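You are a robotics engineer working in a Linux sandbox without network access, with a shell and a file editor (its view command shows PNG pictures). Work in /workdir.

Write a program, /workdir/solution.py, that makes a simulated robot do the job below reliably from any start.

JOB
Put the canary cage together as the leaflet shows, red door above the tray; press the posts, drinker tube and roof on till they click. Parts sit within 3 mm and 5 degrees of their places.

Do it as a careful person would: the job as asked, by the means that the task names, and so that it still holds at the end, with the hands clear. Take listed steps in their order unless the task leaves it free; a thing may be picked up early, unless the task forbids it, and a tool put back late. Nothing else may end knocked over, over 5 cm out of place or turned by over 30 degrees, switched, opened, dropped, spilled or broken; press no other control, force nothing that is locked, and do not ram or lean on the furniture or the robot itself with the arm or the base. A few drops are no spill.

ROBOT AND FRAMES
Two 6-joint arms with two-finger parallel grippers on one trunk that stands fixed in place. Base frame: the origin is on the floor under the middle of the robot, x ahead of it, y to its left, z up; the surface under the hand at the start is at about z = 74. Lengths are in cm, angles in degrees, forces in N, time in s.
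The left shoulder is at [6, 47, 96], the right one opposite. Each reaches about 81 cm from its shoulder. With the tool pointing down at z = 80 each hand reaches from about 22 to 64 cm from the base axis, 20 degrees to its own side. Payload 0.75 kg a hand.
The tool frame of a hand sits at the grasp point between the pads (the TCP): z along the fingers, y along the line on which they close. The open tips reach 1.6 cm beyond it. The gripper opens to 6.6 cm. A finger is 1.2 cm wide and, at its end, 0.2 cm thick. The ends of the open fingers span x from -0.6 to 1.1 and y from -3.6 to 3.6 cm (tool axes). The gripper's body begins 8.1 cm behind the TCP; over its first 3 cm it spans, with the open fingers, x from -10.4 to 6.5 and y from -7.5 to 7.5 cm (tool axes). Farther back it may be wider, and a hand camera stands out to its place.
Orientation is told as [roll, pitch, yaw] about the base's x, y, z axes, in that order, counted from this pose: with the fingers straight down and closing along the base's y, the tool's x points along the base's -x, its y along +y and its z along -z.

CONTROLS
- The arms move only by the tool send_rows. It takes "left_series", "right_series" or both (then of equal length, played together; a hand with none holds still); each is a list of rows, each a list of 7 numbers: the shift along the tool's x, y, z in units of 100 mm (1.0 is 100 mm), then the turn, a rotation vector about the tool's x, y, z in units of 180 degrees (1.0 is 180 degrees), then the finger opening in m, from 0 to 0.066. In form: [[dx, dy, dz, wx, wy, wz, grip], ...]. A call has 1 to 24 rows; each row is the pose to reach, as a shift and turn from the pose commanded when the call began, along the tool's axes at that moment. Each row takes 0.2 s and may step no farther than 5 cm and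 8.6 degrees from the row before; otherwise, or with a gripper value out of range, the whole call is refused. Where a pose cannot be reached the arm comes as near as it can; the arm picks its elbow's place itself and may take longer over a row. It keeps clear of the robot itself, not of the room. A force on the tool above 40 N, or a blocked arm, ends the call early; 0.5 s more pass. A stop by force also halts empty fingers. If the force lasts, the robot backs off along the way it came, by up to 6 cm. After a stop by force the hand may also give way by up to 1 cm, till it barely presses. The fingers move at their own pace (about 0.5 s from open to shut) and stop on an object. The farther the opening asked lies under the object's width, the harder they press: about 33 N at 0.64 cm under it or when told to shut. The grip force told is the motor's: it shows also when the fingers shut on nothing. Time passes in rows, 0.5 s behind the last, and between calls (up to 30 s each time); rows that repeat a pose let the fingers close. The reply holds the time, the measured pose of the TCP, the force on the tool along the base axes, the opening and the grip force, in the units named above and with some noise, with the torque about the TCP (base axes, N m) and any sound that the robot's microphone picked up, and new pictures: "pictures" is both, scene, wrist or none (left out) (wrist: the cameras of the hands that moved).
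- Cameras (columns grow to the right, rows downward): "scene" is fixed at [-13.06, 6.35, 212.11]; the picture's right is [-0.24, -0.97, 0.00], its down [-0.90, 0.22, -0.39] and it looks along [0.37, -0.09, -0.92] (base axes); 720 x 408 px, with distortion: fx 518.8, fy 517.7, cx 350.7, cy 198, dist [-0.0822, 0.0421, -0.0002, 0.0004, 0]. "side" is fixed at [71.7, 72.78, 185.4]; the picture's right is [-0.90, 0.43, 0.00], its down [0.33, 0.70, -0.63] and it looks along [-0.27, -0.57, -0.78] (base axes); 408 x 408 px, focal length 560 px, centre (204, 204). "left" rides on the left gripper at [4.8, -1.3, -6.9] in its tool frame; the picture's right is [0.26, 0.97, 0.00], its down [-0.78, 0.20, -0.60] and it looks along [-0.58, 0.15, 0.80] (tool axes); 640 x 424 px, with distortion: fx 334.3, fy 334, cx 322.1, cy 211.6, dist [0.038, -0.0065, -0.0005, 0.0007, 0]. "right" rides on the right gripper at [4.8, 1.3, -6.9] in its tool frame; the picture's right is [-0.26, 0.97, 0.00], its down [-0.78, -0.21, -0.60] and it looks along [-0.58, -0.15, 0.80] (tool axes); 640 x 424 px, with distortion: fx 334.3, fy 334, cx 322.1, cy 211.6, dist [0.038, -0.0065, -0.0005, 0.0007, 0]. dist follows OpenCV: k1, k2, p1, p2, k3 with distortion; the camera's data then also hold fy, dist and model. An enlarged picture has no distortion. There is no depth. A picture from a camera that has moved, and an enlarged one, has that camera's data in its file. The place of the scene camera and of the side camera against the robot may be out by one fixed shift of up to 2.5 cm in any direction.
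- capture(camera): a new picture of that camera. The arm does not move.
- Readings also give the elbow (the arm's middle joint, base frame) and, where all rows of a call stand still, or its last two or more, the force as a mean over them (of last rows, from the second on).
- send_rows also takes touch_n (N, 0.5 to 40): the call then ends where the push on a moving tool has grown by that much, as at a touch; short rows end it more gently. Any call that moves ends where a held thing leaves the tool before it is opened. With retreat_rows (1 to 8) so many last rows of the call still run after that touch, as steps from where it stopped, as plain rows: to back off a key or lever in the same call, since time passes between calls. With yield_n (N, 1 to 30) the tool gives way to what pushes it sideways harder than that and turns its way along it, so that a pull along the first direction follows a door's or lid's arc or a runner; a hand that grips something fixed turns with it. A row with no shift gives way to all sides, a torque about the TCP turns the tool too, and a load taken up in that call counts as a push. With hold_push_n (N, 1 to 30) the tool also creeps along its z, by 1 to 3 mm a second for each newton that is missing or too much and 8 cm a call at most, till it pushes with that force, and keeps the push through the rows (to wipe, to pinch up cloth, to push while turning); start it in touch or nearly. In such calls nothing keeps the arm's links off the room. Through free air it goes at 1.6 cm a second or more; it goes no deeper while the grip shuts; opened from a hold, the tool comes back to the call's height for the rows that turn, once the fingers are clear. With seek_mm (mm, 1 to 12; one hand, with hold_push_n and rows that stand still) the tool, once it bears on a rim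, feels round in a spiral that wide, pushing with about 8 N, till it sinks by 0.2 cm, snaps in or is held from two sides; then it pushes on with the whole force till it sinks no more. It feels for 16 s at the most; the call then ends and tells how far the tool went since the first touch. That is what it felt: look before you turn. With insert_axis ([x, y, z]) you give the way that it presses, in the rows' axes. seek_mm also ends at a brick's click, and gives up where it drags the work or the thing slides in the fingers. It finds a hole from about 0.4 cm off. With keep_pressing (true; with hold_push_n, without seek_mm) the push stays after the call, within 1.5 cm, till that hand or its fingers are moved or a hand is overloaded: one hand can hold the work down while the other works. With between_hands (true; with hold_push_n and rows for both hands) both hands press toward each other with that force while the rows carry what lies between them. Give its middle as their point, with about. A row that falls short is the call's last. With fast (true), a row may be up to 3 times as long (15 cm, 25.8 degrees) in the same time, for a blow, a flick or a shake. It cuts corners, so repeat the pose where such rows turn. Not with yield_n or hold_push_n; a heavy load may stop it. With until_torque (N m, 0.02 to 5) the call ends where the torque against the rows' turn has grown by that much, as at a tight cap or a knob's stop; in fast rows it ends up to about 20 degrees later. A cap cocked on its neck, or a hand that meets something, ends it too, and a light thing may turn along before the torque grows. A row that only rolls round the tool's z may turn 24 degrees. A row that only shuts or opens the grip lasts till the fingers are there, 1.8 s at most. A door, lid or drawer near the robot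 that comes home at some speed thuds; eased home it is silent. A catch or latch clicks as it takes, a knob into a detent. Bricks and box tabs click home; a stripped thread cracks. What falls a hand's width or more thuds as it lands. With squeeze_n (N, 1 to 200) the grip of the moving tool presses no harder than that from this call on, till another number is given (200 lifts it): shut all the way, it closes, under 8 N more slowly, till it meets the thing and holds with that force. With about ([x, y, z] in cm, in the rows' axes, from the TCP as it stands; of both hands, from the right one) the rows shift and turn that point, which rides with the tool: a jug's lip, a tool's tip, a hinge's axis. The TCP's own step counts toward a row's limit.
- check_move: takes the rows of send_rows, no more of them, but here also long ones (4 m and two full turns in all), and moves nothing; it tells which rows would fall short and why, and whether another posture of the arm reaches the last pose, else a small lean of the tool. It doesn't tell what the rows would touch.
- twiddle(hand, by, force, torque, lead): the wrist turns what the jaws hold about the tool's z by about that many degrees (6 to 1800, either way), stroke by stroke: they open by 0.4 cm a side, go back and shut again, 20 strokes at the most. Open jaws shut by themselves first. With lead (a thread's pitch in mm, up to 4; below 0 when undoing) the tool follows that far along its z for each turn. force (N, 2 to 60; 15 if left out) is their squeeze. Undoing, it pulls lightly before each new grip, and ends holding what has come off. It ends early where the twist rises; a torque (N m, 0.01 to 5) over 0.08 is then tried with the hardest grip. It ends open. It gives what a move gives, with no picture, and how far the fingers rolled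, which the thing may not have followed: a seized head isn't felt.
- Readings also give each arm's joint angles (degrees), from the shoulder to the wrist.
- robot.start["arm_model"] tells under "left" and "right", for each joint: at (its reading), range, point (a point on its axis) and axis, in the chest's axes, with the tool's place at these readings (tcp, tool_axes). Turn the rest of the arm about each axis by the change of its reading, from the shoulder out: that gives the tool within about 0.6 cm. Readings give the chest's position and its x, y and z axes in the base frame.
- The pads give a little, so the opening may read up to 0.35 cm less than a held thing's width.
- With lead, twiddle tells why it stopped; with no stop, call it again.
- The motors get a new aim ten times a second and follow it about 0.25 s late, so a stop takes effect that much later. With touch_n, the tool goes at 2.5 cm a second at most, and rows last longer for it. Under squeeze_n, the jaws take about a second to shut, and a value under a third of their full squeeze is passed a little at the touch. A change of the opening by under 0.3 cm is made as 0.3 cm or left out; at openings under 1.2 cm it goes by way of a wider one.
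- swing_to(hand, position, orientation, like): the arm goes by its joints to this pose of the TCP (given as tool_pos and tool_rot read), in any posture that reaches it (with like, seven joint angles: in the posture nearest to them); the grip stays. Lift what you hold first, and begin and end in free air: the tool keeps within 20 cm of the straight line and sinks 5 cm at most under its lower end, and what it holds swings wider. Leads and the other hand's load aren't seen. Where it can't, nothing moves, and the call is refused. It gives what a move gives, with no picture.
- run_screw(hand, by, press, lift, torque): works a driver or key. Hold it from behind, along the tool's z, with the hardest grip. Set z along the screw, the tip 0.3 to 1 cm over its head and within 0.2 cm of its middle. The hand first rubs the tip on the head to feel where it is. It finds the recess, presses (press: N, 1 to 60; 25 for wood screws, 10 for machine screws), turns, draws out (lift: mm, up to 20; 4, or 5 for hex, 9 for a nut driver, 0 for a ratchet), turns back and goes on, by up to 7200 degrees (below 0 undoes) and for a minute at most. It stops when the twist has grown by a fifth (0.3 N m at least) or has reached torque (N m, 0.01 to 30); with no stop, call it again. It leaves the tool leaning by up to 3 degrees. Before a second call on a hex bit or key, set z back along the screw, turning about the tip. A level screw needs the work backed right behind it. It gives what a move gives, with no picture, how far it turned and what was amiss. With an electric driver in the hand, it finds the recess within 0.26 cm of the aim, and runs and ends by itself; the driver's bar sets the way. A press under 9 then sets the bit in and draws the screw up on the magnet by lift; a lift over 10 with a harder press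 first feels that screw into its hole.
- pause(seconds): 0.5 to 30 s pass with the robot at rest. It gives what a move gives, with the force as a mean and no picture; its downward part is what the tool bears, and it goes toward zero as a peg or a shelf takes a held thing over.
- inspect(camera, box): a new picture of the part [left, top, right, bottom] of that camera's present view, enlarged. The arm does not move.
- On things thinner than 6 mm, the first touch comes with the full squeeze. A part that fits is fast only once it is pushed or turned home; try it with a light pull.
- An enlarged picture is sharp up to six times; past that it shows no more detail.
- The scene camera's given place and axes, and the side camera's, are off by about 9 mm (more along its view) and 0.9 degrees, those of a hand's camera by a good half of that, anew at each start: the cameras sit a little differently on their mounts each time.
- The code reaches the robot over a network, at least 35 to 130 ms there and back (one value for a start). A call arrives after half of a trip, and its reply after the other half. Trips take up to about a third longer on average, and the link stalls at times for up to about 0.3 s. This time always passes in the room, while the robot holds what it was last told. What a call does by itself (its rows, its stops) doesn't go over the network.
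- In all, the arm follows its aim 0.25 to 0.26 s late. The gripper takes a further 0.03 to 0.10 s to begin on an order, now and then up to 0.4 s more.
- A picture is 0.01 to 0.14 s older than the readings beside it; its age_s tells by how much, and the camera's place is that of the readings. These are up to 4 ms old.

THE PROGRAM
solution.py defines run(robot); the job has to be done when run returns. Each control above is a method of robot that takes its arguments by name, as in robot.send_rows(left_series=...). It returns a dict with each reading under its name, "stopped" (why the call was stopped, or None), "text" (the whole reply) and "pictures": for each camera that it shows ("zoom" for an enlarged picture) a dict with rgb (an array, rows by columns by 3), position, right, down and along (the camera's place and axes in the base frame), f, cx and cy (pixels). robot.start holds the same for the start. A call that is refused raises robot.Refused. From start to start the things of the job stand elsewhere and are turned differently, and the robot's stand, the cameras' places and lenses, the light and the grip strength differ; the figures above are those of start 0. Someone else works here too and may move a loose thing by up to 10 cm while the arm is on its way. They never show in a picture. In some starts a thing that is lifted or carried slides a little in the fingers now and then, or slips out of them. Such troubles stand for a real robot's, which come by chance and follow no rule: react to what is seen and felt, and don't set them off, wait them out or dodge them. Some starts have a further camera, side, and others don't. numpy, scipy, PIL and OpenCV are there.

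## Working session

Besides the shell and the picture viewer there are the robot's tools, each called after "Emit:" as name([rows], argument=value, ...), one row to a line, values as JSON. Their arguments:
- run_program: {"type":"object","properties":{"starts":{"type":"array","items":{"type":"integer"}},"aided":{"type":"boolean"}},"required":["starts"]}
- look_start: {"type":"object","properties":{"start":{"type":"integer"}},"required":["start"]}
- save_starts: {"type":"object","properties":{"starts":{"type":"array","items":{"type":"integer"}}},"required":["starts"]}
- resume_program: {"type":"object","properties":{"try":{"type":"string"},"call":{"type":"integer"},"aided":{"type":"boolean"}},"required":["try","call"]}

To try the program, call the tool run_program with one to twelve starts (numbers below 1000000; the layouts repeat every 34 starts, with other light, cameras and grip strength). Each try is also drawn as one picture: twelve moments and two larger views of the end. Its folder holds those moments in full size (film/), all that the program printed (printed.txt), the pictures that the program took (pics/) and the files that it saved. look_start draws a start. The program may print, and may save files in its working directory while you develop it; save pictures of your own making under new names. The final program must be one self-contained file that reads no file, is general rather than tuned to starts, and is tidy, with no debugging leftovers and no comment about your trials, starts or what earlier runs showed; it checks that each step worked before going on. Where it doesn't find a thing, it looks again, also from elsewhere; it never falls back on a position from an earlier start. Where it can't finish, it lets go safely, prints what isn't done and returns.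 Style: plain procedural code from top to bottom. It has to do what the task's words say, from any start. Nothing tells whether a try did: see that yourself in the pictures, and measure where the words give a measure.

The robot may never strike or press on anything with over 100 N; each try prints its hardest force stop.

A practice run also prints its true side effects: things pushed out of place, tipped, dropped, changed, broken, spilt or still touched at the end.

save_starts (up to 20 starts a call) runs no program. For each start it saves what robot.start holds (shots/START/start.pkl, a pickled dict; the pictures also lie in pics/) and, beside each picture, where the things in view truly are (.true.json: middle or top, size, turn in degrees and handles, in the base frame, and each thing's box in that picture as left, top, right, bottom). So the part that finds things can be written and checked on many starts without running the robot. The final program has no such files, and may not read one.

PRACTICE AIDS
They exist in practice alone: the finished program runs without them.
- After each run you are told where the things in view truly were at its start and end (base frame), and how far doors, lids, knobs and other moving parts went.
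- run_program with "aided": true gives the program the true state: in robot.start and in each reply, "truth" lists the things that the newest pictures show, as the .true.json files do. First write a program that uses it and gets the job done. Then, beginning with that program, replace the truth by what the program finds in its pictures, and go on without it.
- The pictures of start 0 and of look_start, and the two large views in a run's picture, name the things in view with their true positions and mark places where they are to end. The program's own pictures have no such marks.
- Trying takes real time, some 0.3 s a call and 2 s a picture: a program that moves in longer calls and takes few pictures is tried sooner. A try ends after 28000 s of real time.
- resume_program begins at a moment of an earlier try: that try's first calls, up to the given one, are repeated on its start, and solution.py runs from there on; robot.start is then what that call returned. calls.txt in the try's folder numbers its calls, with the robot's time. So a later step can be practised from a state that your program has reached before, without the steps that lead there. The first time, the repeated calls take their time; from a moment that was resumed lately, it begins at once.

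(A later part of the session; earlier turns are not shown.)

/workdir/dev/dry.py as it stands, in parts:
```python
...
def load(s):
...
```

```bash
cd /workdir/dev; cat src/h_survey.py; cat src/c_vision.py
```

```text
# ---------------------------------------------------------------- finding things on the table

CELL, UNSEEN = 0.4, -0.25
PLAN = np.stack(np.meshgrid(np.arange(0, 104, CELL), np.arange(-88, 80, CELL), TABLE, indexing="ij"), -1)[:, :, 0]
MAIN = {"base": GREEN, "roof": GREEN, "post rack": GREEN, "panel rack": WHITE, "tray": WHITE, "grille": WHITE,
        "feeder": YELLOW, "foot": BLUE, "tube": PALE, "perch rack": PINE, "cuttlebone": WHITE, "post": GREEN,
        "clip panel": WHITE, "door panel": WHITE, "end panel": WHITE, "perch": PINE}
TWO_WAY = ("roof", "post rack", "grille", "cuttlebone", "post", "perch")


def lying(kind, *turns):
    """Poses in which a part rests on the table over the origin, one for each turn."""
    corners = SHAPES[kind]["corners"]
    spots = [apply(pose, corners) for pose in turns]
    return [shift(*-(s.min(0) + s.max(0))[:2] / 2, -s[:, 2].min()) @ pose for s, pose in zip(spots, turns)]


@lru_cache(maxsize=None)
def rests_of(kind):
    upright, sides = turn("x", 0), [turn("x", 90), turn("x", -90), turn("y", 90), turn("y", -90), turn("x", 180)]
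    return lying(kind, *{"tube": [sides[0], upright, sides[4]], "cuttlebone": [upright, sides[0]], "post": sides[:1],
                         "clip panel": sides[:1], "door panel": sides[:1], "end panel": sides[:1]}.get(kind, [upright]))


@lru_cache(maxsize=None)
def look_of(kind):
    """The shape by which a thing is first found: a rack with its parts in it."""
    if kind not in RACKED:
        return SHAPES[kind]
    parts = [moved(post_solids() if kind == "post rack" else SHAPES[kind_of(name)]["solids"], pose)
             for name, pose in RACKED[kind].items()]
    unseen = [moved(SHAPES[kind_of(name)]["unseen"], pose) for name, pose in RACKED[kind].items()]
    return make_shape(SHAPES[kind]["solids"] + sum(parts, []), 0.5, sum(unseen, []))


def table_view(pics, colour, without):
    """One camera's pictures laid on the table's plane: how well each cell suits a thing of a colour, and its surround."""
    eye = pose_of(pics[0]["camera"])
    rays = apply(inv(eye), PLAN)
    bodies = [(shape.get("whole", shape), pose) for shape, pose in bodies_from(eye, without)]
    met = first_hit(bodies, rays[::2, ::2].reshape(-1, 3))[1].reshape(rays[::2, ::2].shape[:2])
    hidden = cv2.dilate(np.kron((met >= 0) & ((met != WOOD) | (colour == PINE)), np.ones((2, 2), "u1")), np.ones((3, 3)))
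    inner, outer = np.full(hidden.shape, UNSEEN, "f4"), np.full(hidden.shape, 0.2, "f4")
    for pic in pics:
        pixels = project(pic, rays)
        shown = (hidden == 0) & (rays[..., 2] > 1) & (pixels > 0).all(2) & (pixels < pic["size"] - 1).all(2)
        if shown.any():
            blur = 0.3 * CELL * pic["f"][0] / np.median(rays[..., 2][shown])
            own, wood = (sample(cv2.GaussianBlur(pic["tints"][c], (0, 0), blur), pixels)[shown] for c in (colour, WOOD))
            inner[shown], outer[shown] = 2 * own - 1, 0.8 * wood + 0.2 - 1.6 * own
    return inner, outer


def outline(shape, middle, pose, colour, spot, half):
    """The cells round middle that the shape's solids of one colour cover as seen from spot, and those next to them."""
    masks = np.zeros((2, 2 * half + 1, 2 * half + 1), "u1")
    solids, points = shape["whole"]["solids"], apply(pose, shape["whole"]["corners"]) + middle
    flat = spot[:2] + (points[:, :2] - spot[:2]) * (spot[2] - TABLE) / np.maximum(spot[2] - points[:, 2:], 2)
    cells = np.round(((flat - middle[:2]) / CELL + half)[:, ::-1] * 8).astype("i4")
    first = 0
    for k, part in enumerate(solids):
        own = part["colour"] == (WOOD if colour == PINE else colour) and k < len(shape["solids"])
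        corners, first = cells[first:first + len(part["points"])], first + len(part["points"])
        cv2.fillConvexPoly(masks[int(own)], cv2.convexHull(corners), 255, cv2.LINE_AA, 3)
    rest, inside = masks.astype("f4") / 255
    inside = inside ** 3
    return inside, (cv2.dilate(inside, np.ones((9, 9))) - cv2.dilate(inside, np.ones((3, 3)))) * (1 - 0.7 * rest)


def search(pics, name, near=None, within=0.0):
    """Poses on the table at which a thing might show in one camera's pictures, the best first.

    Near a given point they differ in their turn; else they lie at different places."""
    kind, spot = kind_of(name), pose_of(pics[0]["camera"])[:3, 3]
    shape, colour = look_of(kind), MAIN[kind]
    views = table_view(pics, colour, [name, *RACKED.get(kind, ())])
    size = int(2 * radius_of(shape) / CELL) | 1
    zone = (PLAN[..., 0] > 10) & (PLAN[..., 0] < 72) if near is None else norm(PLAN[..., :2] - near[:2], axis=2) < within
    zone &= cv2.blur((views[0] > 0).astype("f4"), (size, size)) > 0.03
    zone &= cv2.blur((views[1] > 0.6).astype("f4"), (size + 12, size + 12)) > 0.15
    rests = rests_of(kind) if name in things else rests_of(kind)[:1]
    side, found = 40 if spot[2] > TABLE + 80 else 20, []
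    for i, j, rest in itertools.product(range(0, PLAN.shape[0], side), range(0, PLAN.shape[1], side), rests):
        cells = np.argwhere(zone[i:i + side, j:j + side]) + (i, j)
        if not len(cells):
            continue
        (top, left), (bottom, right) = cells.min(0), cells.max(0) + 1
        middle, corners = PLAN[(top + bottom - 1) // 2, (left + right - 1) // 2], apply(rest, shape["corners"])
        grow = (spot[2] - TABLE) / max(spot[2] - TABLE - corners[:, 2].max(), 8)
        half = int((norm(corners[:, :2], axis=1).max() * grow + norm(middle[:2] - spot[:2]) * (grow - 1)) / CELL) + 6
        maps = [np.pad(view, half)[top:bottom + 2 * half, left:right + 2 * half] for view in views]
        for yaw in range(0, 180 if kind in TWO_WAY else 360, 6 if kind == "panel rack" else 10 if size > 25 else 20):
            pose = turn("z", yaw) @ rest
            kernels = outline(shape, middle, pose, colour, spot, half)
            inside = cv2.matchTemplate(maps[0], kernels[0] / (kernels[0].sum() + 1e-6), cv2.TM_CCORR)
            if inside.max() < (-0.9 if size > 25 else -0.5):
                break
            if inside.max() < -0.15:
                continue
            around = cv2.matchTemplate(maps[1], kernels[1] / (kernels[1].sum() + 1e-6), cv2.TM_CCORR)
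            score = np.where(zone[top:bottom, left:right], np.minimum(inside, around) * 0.6 + (inside + around) * 0.2, -1)
            a, b = np.unravel_index(score.argmax(), score.shape)
            found.append((score[a, b], shift(*PLAN[top + a, left + b]) @ pose))
    best = []
    for _, pose in sorted(found, key=lambda option: -option[0]):
        if len(best) < 5 and all(gap(pose, other)[0] > 6 or near is not None and gap(pose, other)[1] > 35 for other in best):
            best.append(pose)
    return best


def likeliest(pic, name, candidates):
    """Fits each candidate pose in a picture. Gives the fit with most to show for it, and its share of edges found."""
    eye, shape = pose_of(pic["camera"]), look_of(kind_of(name))
    others, fits = bodies_from(eye, [name, *RACKED.get(name, ())]), [(-np.inf, None, 0.0)]
    for pose in candidates:
        upright = frame(pose[:3, :3].T, middle_of(shape))
        cov = spread((0.5, 0.5, 0.3), (1, 1, 5 if radius_of(shape) > 5 else 12), upright)
        found, _, share, length = best_fit(pic, shape, inv(eye) @ pose, cov, others)
        fits.append(((share - 0.3) * np.sqrt(length), eye @ found, share))
    return max(fits, key=lambda fit: fit[0])[1:]


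def put_on_table(pic, name, found):
    """Starts anew with a thing that a picture shows at about this pose, resting on the table."""
    kind = kind_of(name)
    rest = max(rests_of(kind), key=lambda rest: rest[2, :3] @ found[2, :3])
    pose = shift(*(found @ inv(rest))[:2, 3], TABLE) @ turn("z", yaw_of(found @ inv(rest))) @ rest
    add_thing(name, look_of(kind), None, pose, spread((4, 4, 0.04), (0.15, 0.15, 15), inv(rest)))
    sight(pic, name, 0.2, found)
    things[name]["shape"] = SHAPES[kind]
    for part, place in RACKED.get(name, {}).items():
        slack = ((0.3, 0.05, 0.04), (1.5, 0.2, 0.2)) if "panel" in name else ((0.08, 0.08, 0.04), (0.5, 0.5, 1))
        add_thing(part, SHAPES[kind_of(part)], name, place, spread(*slack))


def spot(pics, name, near=None, within=0.0):
    """Seeks a thing in the pictures that a camera has just taken, and checks the likely places in enlarged ones."""
    camera, shape, finds = pics[0]["camera"].split()[0], look_of(kind_of(name)), []
    for place in search(pics, name, near, within)[:1 if near is not None else 4]:
        focus = apply(place, middle_of(shape))
        pic = take_picture(camera, focus, radius_of(shape) + 3)
        found, share = likeliest(pic, name, [place] + search([pic], name, focus, 3.0))
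        finds.append((share, len(finds), pic, found))
        if share > 0.5:
            break
    log("spot", camera, name, [round(float(f[0]), 2) for f in finds])
    if not finds or max(finds)[0] < 0.33:
        return False
    put_on_table(max(finds)[2], name, max(finds)[3])
    return True


def overview():
    """Pictures of the whole table from the scene camera, with the free arms drawn back."""
    for hand in HANDS:
        if arms[hand]["holds"] is None:
            park(hand, 105)
    return [take_picture("scene"), *(take_picture("scene", (42, y, TABLE), 32) for y in (-35, 20))]


def forget(name):
    if name in things:
        things[name]["shape"] = None


def find(name, pics=None):
    """Finds a thing anywhere on the table: from above, and else with the hands' cameras, place by place."""
    before = pose_of(name)[:3, 3] if name in things else None
    forget(name)
    if spot(pics or overview(), name):
        return
    places = [(x, y, TABLE) for x in (20, 42) for y in (-50, -25, 0, 25, 45)]
    for place in places if before is None else [before] + sorted(places, key=lambda place: norm(place - before)):
        hand = min(HANDS, key=lambda hand: norm(SHOULDER[hand] - place) + 100 * (arms[hand]["holds"] is not None))
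        views = viewpoints(hand, np.array(place), 14, room_for(hand), (50, 65))
        path = next(filter(None, (find_path(hand, q, room_for(hand)) for _, q in views[:5])), None)
        if path:
            run_path(hand, path)
            if spot([take_picture(hand)], name, np.array(place), 22):
                return
    raise Trouble(f"the {kind_of(name)} was not found")


def map_table(pics):
    """Notes how far each cell lies inside the table's edge, and points over whatever else stands at its back and sides."""
    inner, outer = table_view(pics, BLACK, ())
    top = cv2.morphologyEx((outer > 0.7).astype("u1"), cv2.MORPH_OPEN, np.ones((7, 7)))
    _, labels, sizes, _ = cv2.connectedComponentsWithStats(top)
    cells = np.argwhere((labels > 0) & (sizes[labels, 4] > 0.3 * sizes[1:, 4].max()))
    top = cv2.fillConvexPoly(np.zeros_like(top), cv2.convexHull(cells[:, ::-1].astype("i4")), 1)
    state.table = cv2.distanceTransform(top, cv2.DIST_L2, 5) * CELL
    strange = cv2.morphologyEx(((outer < 0.5) & (inner != UNSEEN)).astype("u1"), cv2.MORPH_OPEN, np.ones((11, 11)))
    strange &= (PLAN[..., 0] > 58) | (np.abs(PLAN[..., 1]) > 70) & (PLAN[..., 0] > 20)
    rim = (strange > cv2.erode(strange, np.ones((9, 9)))) & (PLAN[..., 0] < 85)
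    state.clutter = np.vstack([PLAN[::4, ::4][rim[::4, ::4]] + (0, 0, z) for z in range(1, 28, 2)])


def survey():
    pics = overview()
    names = ["base", "roof", "post rack", "tray", "panel rack", "grille", "feeder 1", "feeder 2", "foot", "perch rack",
             "tube", "cuttlebone"]
    missing = [name for name in names if not spot(pics, name)]
    map_table(pics)
    return missing


def calibrate(hand):
    """Looks at the base from several postures, which tells how the arm's joints and its camera are off."""
    focus, slot = apply(pose_of("base"), (0, 0, 3)), arms[hand]["offset slot"]
    views = [q for _, q in viewpoints(hand, focus, 12, room_for(hand), (35, 55, 75), 20)]
    good = 0
    while views and good < 3:
        left = [np.trace(cov_after(hand, ["base"], focus, 12, q)[slot, slot]) * (1 + 0.05 * effort(joints_now(hand), q)) for q in views]
        path = find_path(hand, views.pop(int(np.argmin(left))), room_for(hand))
        if path:
            run_path(hand, path)
            good += sight(take_picture(hand, focus, 13), "base")
    if not good:
        raise Trouble(f"the {hand} hand's camera does not find the base")

# ---------------------------------------------------------------- pictures

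def ramp(value, low, high):
    return np.clip((value - low) / (high - low), 0, 1)


def told_pose(shot):
    axes = np.array([shot["right"], shot["down"], shot["along"]]).T
    return frame(Rotation.from_matrix(axes).as_matrix(), shot["position"])


def lens_of(shot):
    return {"f": np.array([shot["f"], shot.get("fy", shot["f"])]), "c": np.array([shot["cx"], shot["cy"]]) - 0.5,
            "dist": np.array(shot.get("dist", np.zeros(5)), float), "size": np.array(shot["rgb"].shape[1::-1])}


def prepare(shot):
    """A picture with its lens, and a map for each colour of the parts."""
    rgb = cv2.GaussianBlur(shot["rgb"].astype("f4"), (0, 0), 0.7)
    logs = np.log(rgb + 6)
    red, blue, light = logs[..., 0] - logs[..., 1], logs[..., 2] - logs[..., 1], rgb.max(2)
    tints = np.zeros((9,) + light.shape, "f4")
    tints[GREEN] = ramp(red, -0.12, -0.4) * ramp(blue, 0.1, -0.05)
    tints[WHITE] = ramp(blue, -0.45, -0.25) * ramp(np.abs(red), 0.3, 0.18) * ramp(light, 45, 80)
    tints[YELLOW] = np.maximum(ramp(blue + 2.2 * red, -0.15, -0.45) * ramp(red, 0.36, 0.26), ramp(blue + 3.3 * red, -0.1, -0.4))
    tints[YELLOW] *= ramp(red, -0.15, 0)
    tints[BLUE] = ramp(blue - red, 0.25, 0.6) * ramp(blue, 0, 0.15)
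    tints[PALE] = np.maximum(ramp(blue - red, 0, 0.2) * ramp(blue, -0.12, 0) * ramp(light, 45, 80), 0.55 * tints[WHITE])
    tints[WOOD] = ramp(red, 0.06, 0.14) * ramp(blue, -0.2, -0.35) * ramp(light, 45, 80)
    tints[BLACK] = ramp(light, 75, 45) * ramp(rgb.max(2) - rgb.min(2), 28, 16)
    tints[RED] = ramp(red, 0.6, 0.85)
    paler = 0.15 * logs[..., 1] - red
    sums = [cv2.GaussianBlur(part[::4, ::4], (0, 0), 10) for part in (tints[WOOD] * paler, tints[WOOD])]
    tints[PINE] = tints[WOOD] * ramp(paler - cv2.resize(sums[0] / (sums[1] + 1e-6), light.shape[::-1]), 0.02, 0.06)
    return {"rgb": rgb, "tints": tints, **lens_of(shot)}


def project(pic, points):
    """Pixels of points that are given in the camera's axes."""
    depth = np.maximum(points[..., 2], 1e-3)
    x, y = np.clip(points[..., 0] / depth, -1.6, 1.6), np.clip(points[..., 1] / depth, -1.6, 1.6)
    k1, k2, p1, p2, _ = pic["dist"]
    r = x * x + y * y
    grow = 1 + k1 * r + k2 * r * r
    bent = x * grow + 2 * p1 * x * y + p2 * (r + 2 * x * x), y * grow + p1 * (r + 2 * y * y) + 2 * p2 * x * y
    return np.stack(bent, -1) * pic["f"] + pic["c"]


def rays_of(pic, pixels):
    matrix = np.array([[pic["f"][0], 0, pic["c"][0]], [0, pic["f"][1], pic["c"][1]], [0, 0, 1]])
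    flat = cv2.undistortPoints(np.array(pixels, float).reshape(-1, 1, 2), matrix, pic["dist"]).reshape(-1, 2)
    return np.c_[flat, np.ones(len(flat))]


def sample(image, pixels):
    pixels = pixels.astype("f4")
    return cv2.remap(image, pixels[..., 0], pixels[..., 1], cv2.INTER_LINEAR, borderMode=cv2.BORDER_REPLICATE)


def first_hit(bodies, rays):
    """Nearest meeting of a camera's rays with bodies, each a shape and its pose in the camera's axes."""
    reach, colour = np.full(len(rays), np.inf), np.full(len(rays), -1)
    for shape, pose in bodies:
        local = rays @ pose[:3, :3]
        origin = -pose[:3, 3] @ pose[:3, :3]
        with np.errstate(divide="ignore", invalid="ignore"):
            ends = (np.array([shape["corners"].min(0), shape["corners"].max(0)])[:, None] - origin) / local
        near = np.nonzero(np.maximum(ends.min(0).max(1), 0) <= ends.max(0).min(1))[0]
        if len(near):
            r, c = cast(shape, origin, local[near])
            closer = r < reach[near]
            reach[near[closer]], colour[near[closer]] = r[closer], c[closer]
    return reach, colour


def edge_marks(pic, shape, pose, others=(), most=450):
    """The shape's edge points that the camera sees, with the colour expected on either side of each."""
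    point = apply(pose, shape["point"])
    facing_a = np.sum(shape["na"] @ pose[:3, :3].T * point, 1) < 0
    facing_b = np.sum(shape["nb"] @ pose[:3, :3].T * point, 1) < 0
    sharp = np.sum(shape["na"] * shape["nb"], 1) < 0.8
    pixel = project(pic, point)
    shown = (facing_a != facing_b) | (sharp & (facing_a | shape["hollow"]))
    shown &= (point[:, 2] > 1) & (pixel > 4).all(1) & (pixel < pic["size"] - 5).all(1)
    index = np.nonzero(shown)[0]
    run = project(pic, point[index] + 0.01 * shape["along"][index] @ pose[:3, :3].T) - pixel[index]
    length = norm(run, axis=1) * 100 * shape["length"][index] + 1e-9
    spacing = max(2.5, length.sum() / (2 * most))
    take = np.diff(np.floor(np.r_[0, np.cumsum(length)] / spacing)) > 0
    index, run = index[take], run[take]
    normal = np.c_[-run[:, 1], run[:, 0]] / (norm(run, axis=1)[:, None] + 1e-12)
    point, count = point[index], len(index)
    aside = np.c_[normal * 2 / pic["f"], np.zeros(count)] * point[:, 2:]
    rays = np.vstack([point, point - aside, point + aside])
    reach, colour = first_hit([(shape, pose), *others], rays)
    reach, colour = reach.reshape(3, count), colour.reshape(3, count)
    own = shape["colour"][index]
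    slack = 1 - 0.03 / point[:, 2]
    clear = (reach[0] > slack) & (reach[1:] > 1 - np.where(colour[1:] == own, 1.3, 0.6) / point[:, 2]).all(0) & (colour[1:] == own).any(0)
    clear &= ~((colour[1:] == BLACK).any(0) & (own != BLACK))
    return {"index": index[clear], "point": shape["point"][index[clear]], "normal": normal[clear],
            "own": own[clear], "same": (colour[1:] == own).T[clear], "spacing": spacing}


def slopes(pic, pose, marks):
    """Pixels of the marks, and how far each moves across its edge for a small motion of the shape."""
    point = apply(pose, marks["point"])
    x, y, z = point.T
    nx, ny = (marks["normal"] * pic["f"]).T
    push = np.c_[nx / z, ny / z, -(nx * x + ny * y) / z ** 2] @ pose[:3, :3]
    return project(pic, point), np.c_[push, np.cross(marks["point"], push)]


def tint_at(pic, own, pixels):
    value = np.zeros(pixels.shape[:2], "f4")
    for colour in np.unique(own):
        value[own == colour] = sample(pic["tints"][colour], pixels[own == colour])
    return value


def edge_finds(pic, marks, pixel, span):
    """Along each mark's normal: where edges lie (pixels from the mark) and how well each suits it."""
    steps = np.arange(-span - 3, span + 4.0)
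    line = pixel[:, None] + steps[:, None] * marks["normal"][:, None]
    tangent = (marks["normal"][:, ::-1] * [1, -1])[:, None]
    rgb = sum(sample(pic["rgb"], line + k * tangent) for k in (-1.5, 0, 1.5)) / 3
    tint = tint_at(pic, marks["own"], line)
    change = norm(rgb[:, 2:] - rgb[:, :-2], axis=2)
    before, here, after = change[:, 1:-3], change[:, 2:-2], change[:, 3:-1]
    contrast = here / (norm(rgb[:, 3:-3], axis=2) + 40)
    suit = contrast ** 2 / (contrast ** 2 + 0.045 ** 2) * ((here >= before) & (here > after))
    for side, seen in enumerate(((tint[:, :-6] + tint[:, 1:-5]) / 2, (tint[:, 6:] + tint[:, 5:-1]) / 2)):
        suit *= np.where(marks["same"][:, side:side + 1], np.minimum(0.02 + 1.4 * seen, 1), 1 - 0.8 * seen * (marks["own"] != WOOD)[:, None])
    nudge = 0.5 * (before - after) / np.minimum(before - 2 * here + after, -1e-6)
    return steps[3:-3] + np.clip(nudge, -0.5, 0.5), suit


def mark_weights(pic, pose, marks):
    """One over the variance of each mark's place in the picture. Neighbours err alike, so only so many count."""
    scale = pic["f"][0] / apply(pose, marks["point"])[:, 2]
    return min(0.25, 24 / len(scale)) / (0.5 ** 2 + (0.025 * scale) ** 2)


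def refine(pic, shape, pose, prior, cov, others, spans=(7, 4, 3)):
    """Fits a shape's pose, in the camera's axes, to the edges in a picture.

    Gives the pose, the information that the picture holds on it, the share of its edges that were found, and their
    length in the picture."""
    weight = inv(cov)
    for span in spans:
        marks = edge_marks(pic, shape, pose, others)
        if len(marks["own"]) < 12:
            return pose, np.zeros((6, 6)), 0.0, 0.0
        pixel, slope = slopes(pic, pose, marks)
        where, suit = edge_finds(pic, marks, pixel, span)
        trust = mark_weights(pic, pose, marks)
        near = np.sqrt(1 + (0.03 * pic["f"][0] / apply(pose, marks["point"])[:, 2:]) ** 2)
        off, move = untwist(inv(prior) @ pose), np.zeros(6)
        for width in np.geomspace(span / 2, max(0.7, span / 5), 8):
            miss = where - (slope @ move)[:, None]
            vote = suit * np.exp(-0.5 * (miss / np.maximum(width, 0.7 * near)) ** 2)
            vote /= vote.sum(1, keepdims=True) + 0.15
            info = (slope.T * trust * vote.sum(1)) @ slope
            move += np.linalg.solve(info + weight, slope.T @ (trust * (vote * miss).sum(1)) - weight @ (off + move))
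        pose = pose @ twist(move)
    return pose, info, (suit * np.exp(-0.5 * (miss / near) ** 2)).max(1).mean(), marks["spacing"] * len(suit)


def blurred_tint(pic, colour, level):
    """A colour's map, blurred over 2 ** (level / 2) pixels."""
    maps = pic.setdefault("blurred", {})
    if (colour, level) not in maps:
        maps[colour, level] = cv2.GaussianBlur(pic["tints"][PINE if colour == WOOD else colour], (0, 0), 2 ** (level / 2))
    return maps[colour, level]


def scatter_search(pic, shape, pose, cov, others, count=2):
    """Draws poses from a covariance and narrows them down to those whose outline lies on its colour's rim.

    Gives a few such poses, each with a score."""
    marks = edge_marks(pic, shape, pose, others, most=140)
    rim = marks["same"][:, 0] != marks["same"][:, 1]
    if rim.sum() < 8:
        return []
    root = np.linalg.cholesky(cov)
    point, own = marks["point"][rim], marks["own"][rim]
    inward = (marks["normal"][rim] * np.where(marks["same"][rim, :1], -1, 1))[:, None]
    pixel = project(pic, apply(pose, point))
    flow = np.stack([project(pic, apply(pose @ twist(0.01 * step), point)) - pixel for step in root.T], 1) * 100
    reach = np.sqrt(np.mean(np.sum(flow ** 2, (1, 2))))
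    draws, size = np.vstack([np.zeros(6), 1.4 * state.random.normal(size=(700, 6))]), 1.0
    while True:
        level = int(np.clip(2 * np.log2(0.22 * size * reach + 1e-9), 0, 7))
        spots, depth, score = pixel[:, None] + draws @ flow, 1.2 * 2 ** (level / 2) * inward, 0
        for colour in np.unique(own):
            tint, mine = blurred_tint(pic, colour, level), own == colour
            score += (sample(tint, (spots + depth)[mine]) - sample(tint, (spots - depth)[mine])).sum(0) / len(own)
        order = np.argsort(-score * np.exp(-0.008 * np.sum(draws ** 2, 1)))
        best = []
        for k in order[:150]:
            if all(norm((draws[k] - draws[j]) @ flow, axis=1).mean() > max(2.5, 0.15 * size * reach) for j in best):
                best.append(k)
            if len(best) == 8:
                break
        if size * reach < 3:
            return [(score[k], pose @ twist(root @ draws[k])) for k in best[:count]]
        size *= 0.55
        draws = np.vstack([draws[best], np.repeat(draws[best], 45, 0) + size * state.random.normal(size=(45 * len(best), 6))])
```

```bash
cd /workdir/dev; python -c "
import json
t=json.load(open('/workdir/shots/0/pics/000_scene.true.json'));t=t if isinstance(t,list) else t['things']
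for x in t: print({k:v for k,v in x.items() if k not in ('box',)})
" | cut -c1-260; ls lay | head -40; cat ovs.py
```

```text
{'name': 'cage base', 'centre': [38.9, -5.4, 76.3], 'size': [22.8, 14.8, 4.6], 'yaw': 86.0, 'tilt': 0, 'foot_top_z': [74.0, 78.6]}
{'name': 'dirt tray', 'centre': [23.8, 27.4, 75.0], 'size': [18.0, 14.8, 2.0], 'yaw': -90.0, 'tilt': 0, 'foot_top_z': [74.0, 76.0]}
{'name': 'floor grille', 'centre': [21.3, -28.2, 75.1], 'size': [17.8, 10.2, 2.2], 'yaw': -90.0, 'tilt': 0, 'foot_top_z': [74.0, 76.2]}
{'name': 'door panel', 'centre': [43.3, 25.3, 81.5], 'size': [19.0, 1.6, 13.9], 'yaw': -91.0, 'tilt': 2, 'foot_top_z': [74.6, 88.5]}
{'name': 'clip panel', 'centre': [46.4, 25.2, 81.5], 'size': [19.0, 1.9, 13.9], 'yaw': 89.0, 'tilt': 3, 'foot_top_z': [74.5, 88.5]}
{'name': 'end panel', 'centre': [37.8, 32.6, 81.5], 'size': [11.0, 0.4, 13.9], 'yaw': -91.0, 'tilt': 2, 'foot_top_z': [74.6, 88.5]}
{'name': 'end panel', 'centre': [37.4, 18.2, 81.5], 'size': [11.0, 0.4, 13.9], 'yaw': -91.0, 'tilt': 2, 'foot_top_z': [74.6, 88.5]}
{'name': 'perch', 'centre': [33.9, -29.2, 75.8], 'size': [1.2, 11.3, 1.2], 'yaw': 5.0, 'tilt': 0, 'foot_top_z': [75.2, 76.4]}
{'name': 'perch', 'centre': [37.5, -28.9, 75.8], 'size': [1.2, 11.3, 1.2], 'yaw': 5.0, 'tilt': 0, 'foot_top_z': [75.2, 76.4]}
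{'name': 'cuttlebone', 'centre': [48.9, -22.0, 77.5], 'size': [3.2, 1.0, 7.0], 'yaw': -25.0, 'tilt': 0, 'foot_top_z': [74.0, 81.0]}
{'name': 'seed feeder', 'centre': [40.3, -56.2, 76.0], 'size': [4.4, 4.0, 4.0], 'yaw': -137.0, 'tilt': 0, 'foot_top_z': [74.0, 78.0]}
{'name': 'seed feeder', 'centre': [31.6, -53.0, 76.0], 'size': [4.4, 4.0, 4.0], 'yaw': 52.0, 'tilt': 0, 'foot_top_z': [74.0, 78.0]}
{'name': 'drinker foot', 'centre': [25.9, -14.4, 76.1], 'size': [3.0, 5.3, 4.2], 'yaw': 95.0, 'tilt': 0, 'foot_top_z': [74.0, 78.2]}
{'name': 'corner post', 'centre': [53.7, 4.4, 83.0], 'size': [1.8, 1.8, 16.9], 'yaw': -82.0, 'tilt': 0, 'foot_top_z': [74.6, 91.5]}
{'name': 'corner post', 'centre': [54.4, -0.6, 83.0], 'size': [1.8, 1.8, 16.9], 'yaw': -82.0, 'tilt': 0, 'foot_top_z': [74.6, 91.5]}
{'name': 'corner post', 'centre': [55.1, -5.5, 83.0], 'size': [1.8, 1.8, 16.9], 'yaw': -82.0, 'tilt': 0, 'foot_top_z': [74.6, 91.5]}
0.pkl
1.pkl
10.pkl
11.pkl
12.pkl
13.pkl
14.pkl
15.pkl
16.pkl
17.pkl
18.pkl
19.pkl
2.pkl
20.pkl
22.pkl
24.pkl
26.pkl
28.pkl
3.pkl
30.pkl
32.pkl
4.pkl
5.pkl
6.pkl
7.pkl
8.pkl
9.pkl
"ovs.py run pattern [cols] [scale]: overlays of the sights whose log line matches"
import sys,re,glob,cv2,numpy as np
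ims=[]
for run in sys.argv[1].split(','):
    d=glob.glob(f'/workdir/runs/{run}*')[0];L=[l for l in open(d+'/out.txt') if ' sight ' in l]
    for k,l in enumerate(L):
        t=float(l.split()[0]);lo,hi=(map(float,sys.argv[5].split('-')) if len(sys.argv)>5 else (0,1e9))
        if re.search(sys.argv[2],l) and lo<=t<=hi:
            im=cv2.imread(f'{d}/ov/{k+1:03d}.jpg');im=cv2.copyMakeBorder(im,0,424-im.shape[0],0,0,0);w=im.shape[1];im=np.hstack([im[:,w//2-270:w//2+270]]);cv2.putText(im,' '.join(l.split()[:7]).replace('sight','').replace('camera','').replace('share',''),(3,16),0,.6,(0,0,255),2);ims.append(im)
cols=int(sys.argv[3]) if len(sys.argv)>3 else 3;sc=float(sys.argv[4]) if len(sys.argv)>4 else 1
ims=ims[:12];print(len(ims))
while len(ims)%cols: ims.append(0*ims[0])
o=np.vstack([np.hstack(ims[r:r+cols]) for r in range(0,len(ims),cols)]);cv2.imwrite('/workdir/dev/o.png',cv2.resize(o,None,fx=sc,fy=sc,interpolation=cv2.INTER_AREA))
```

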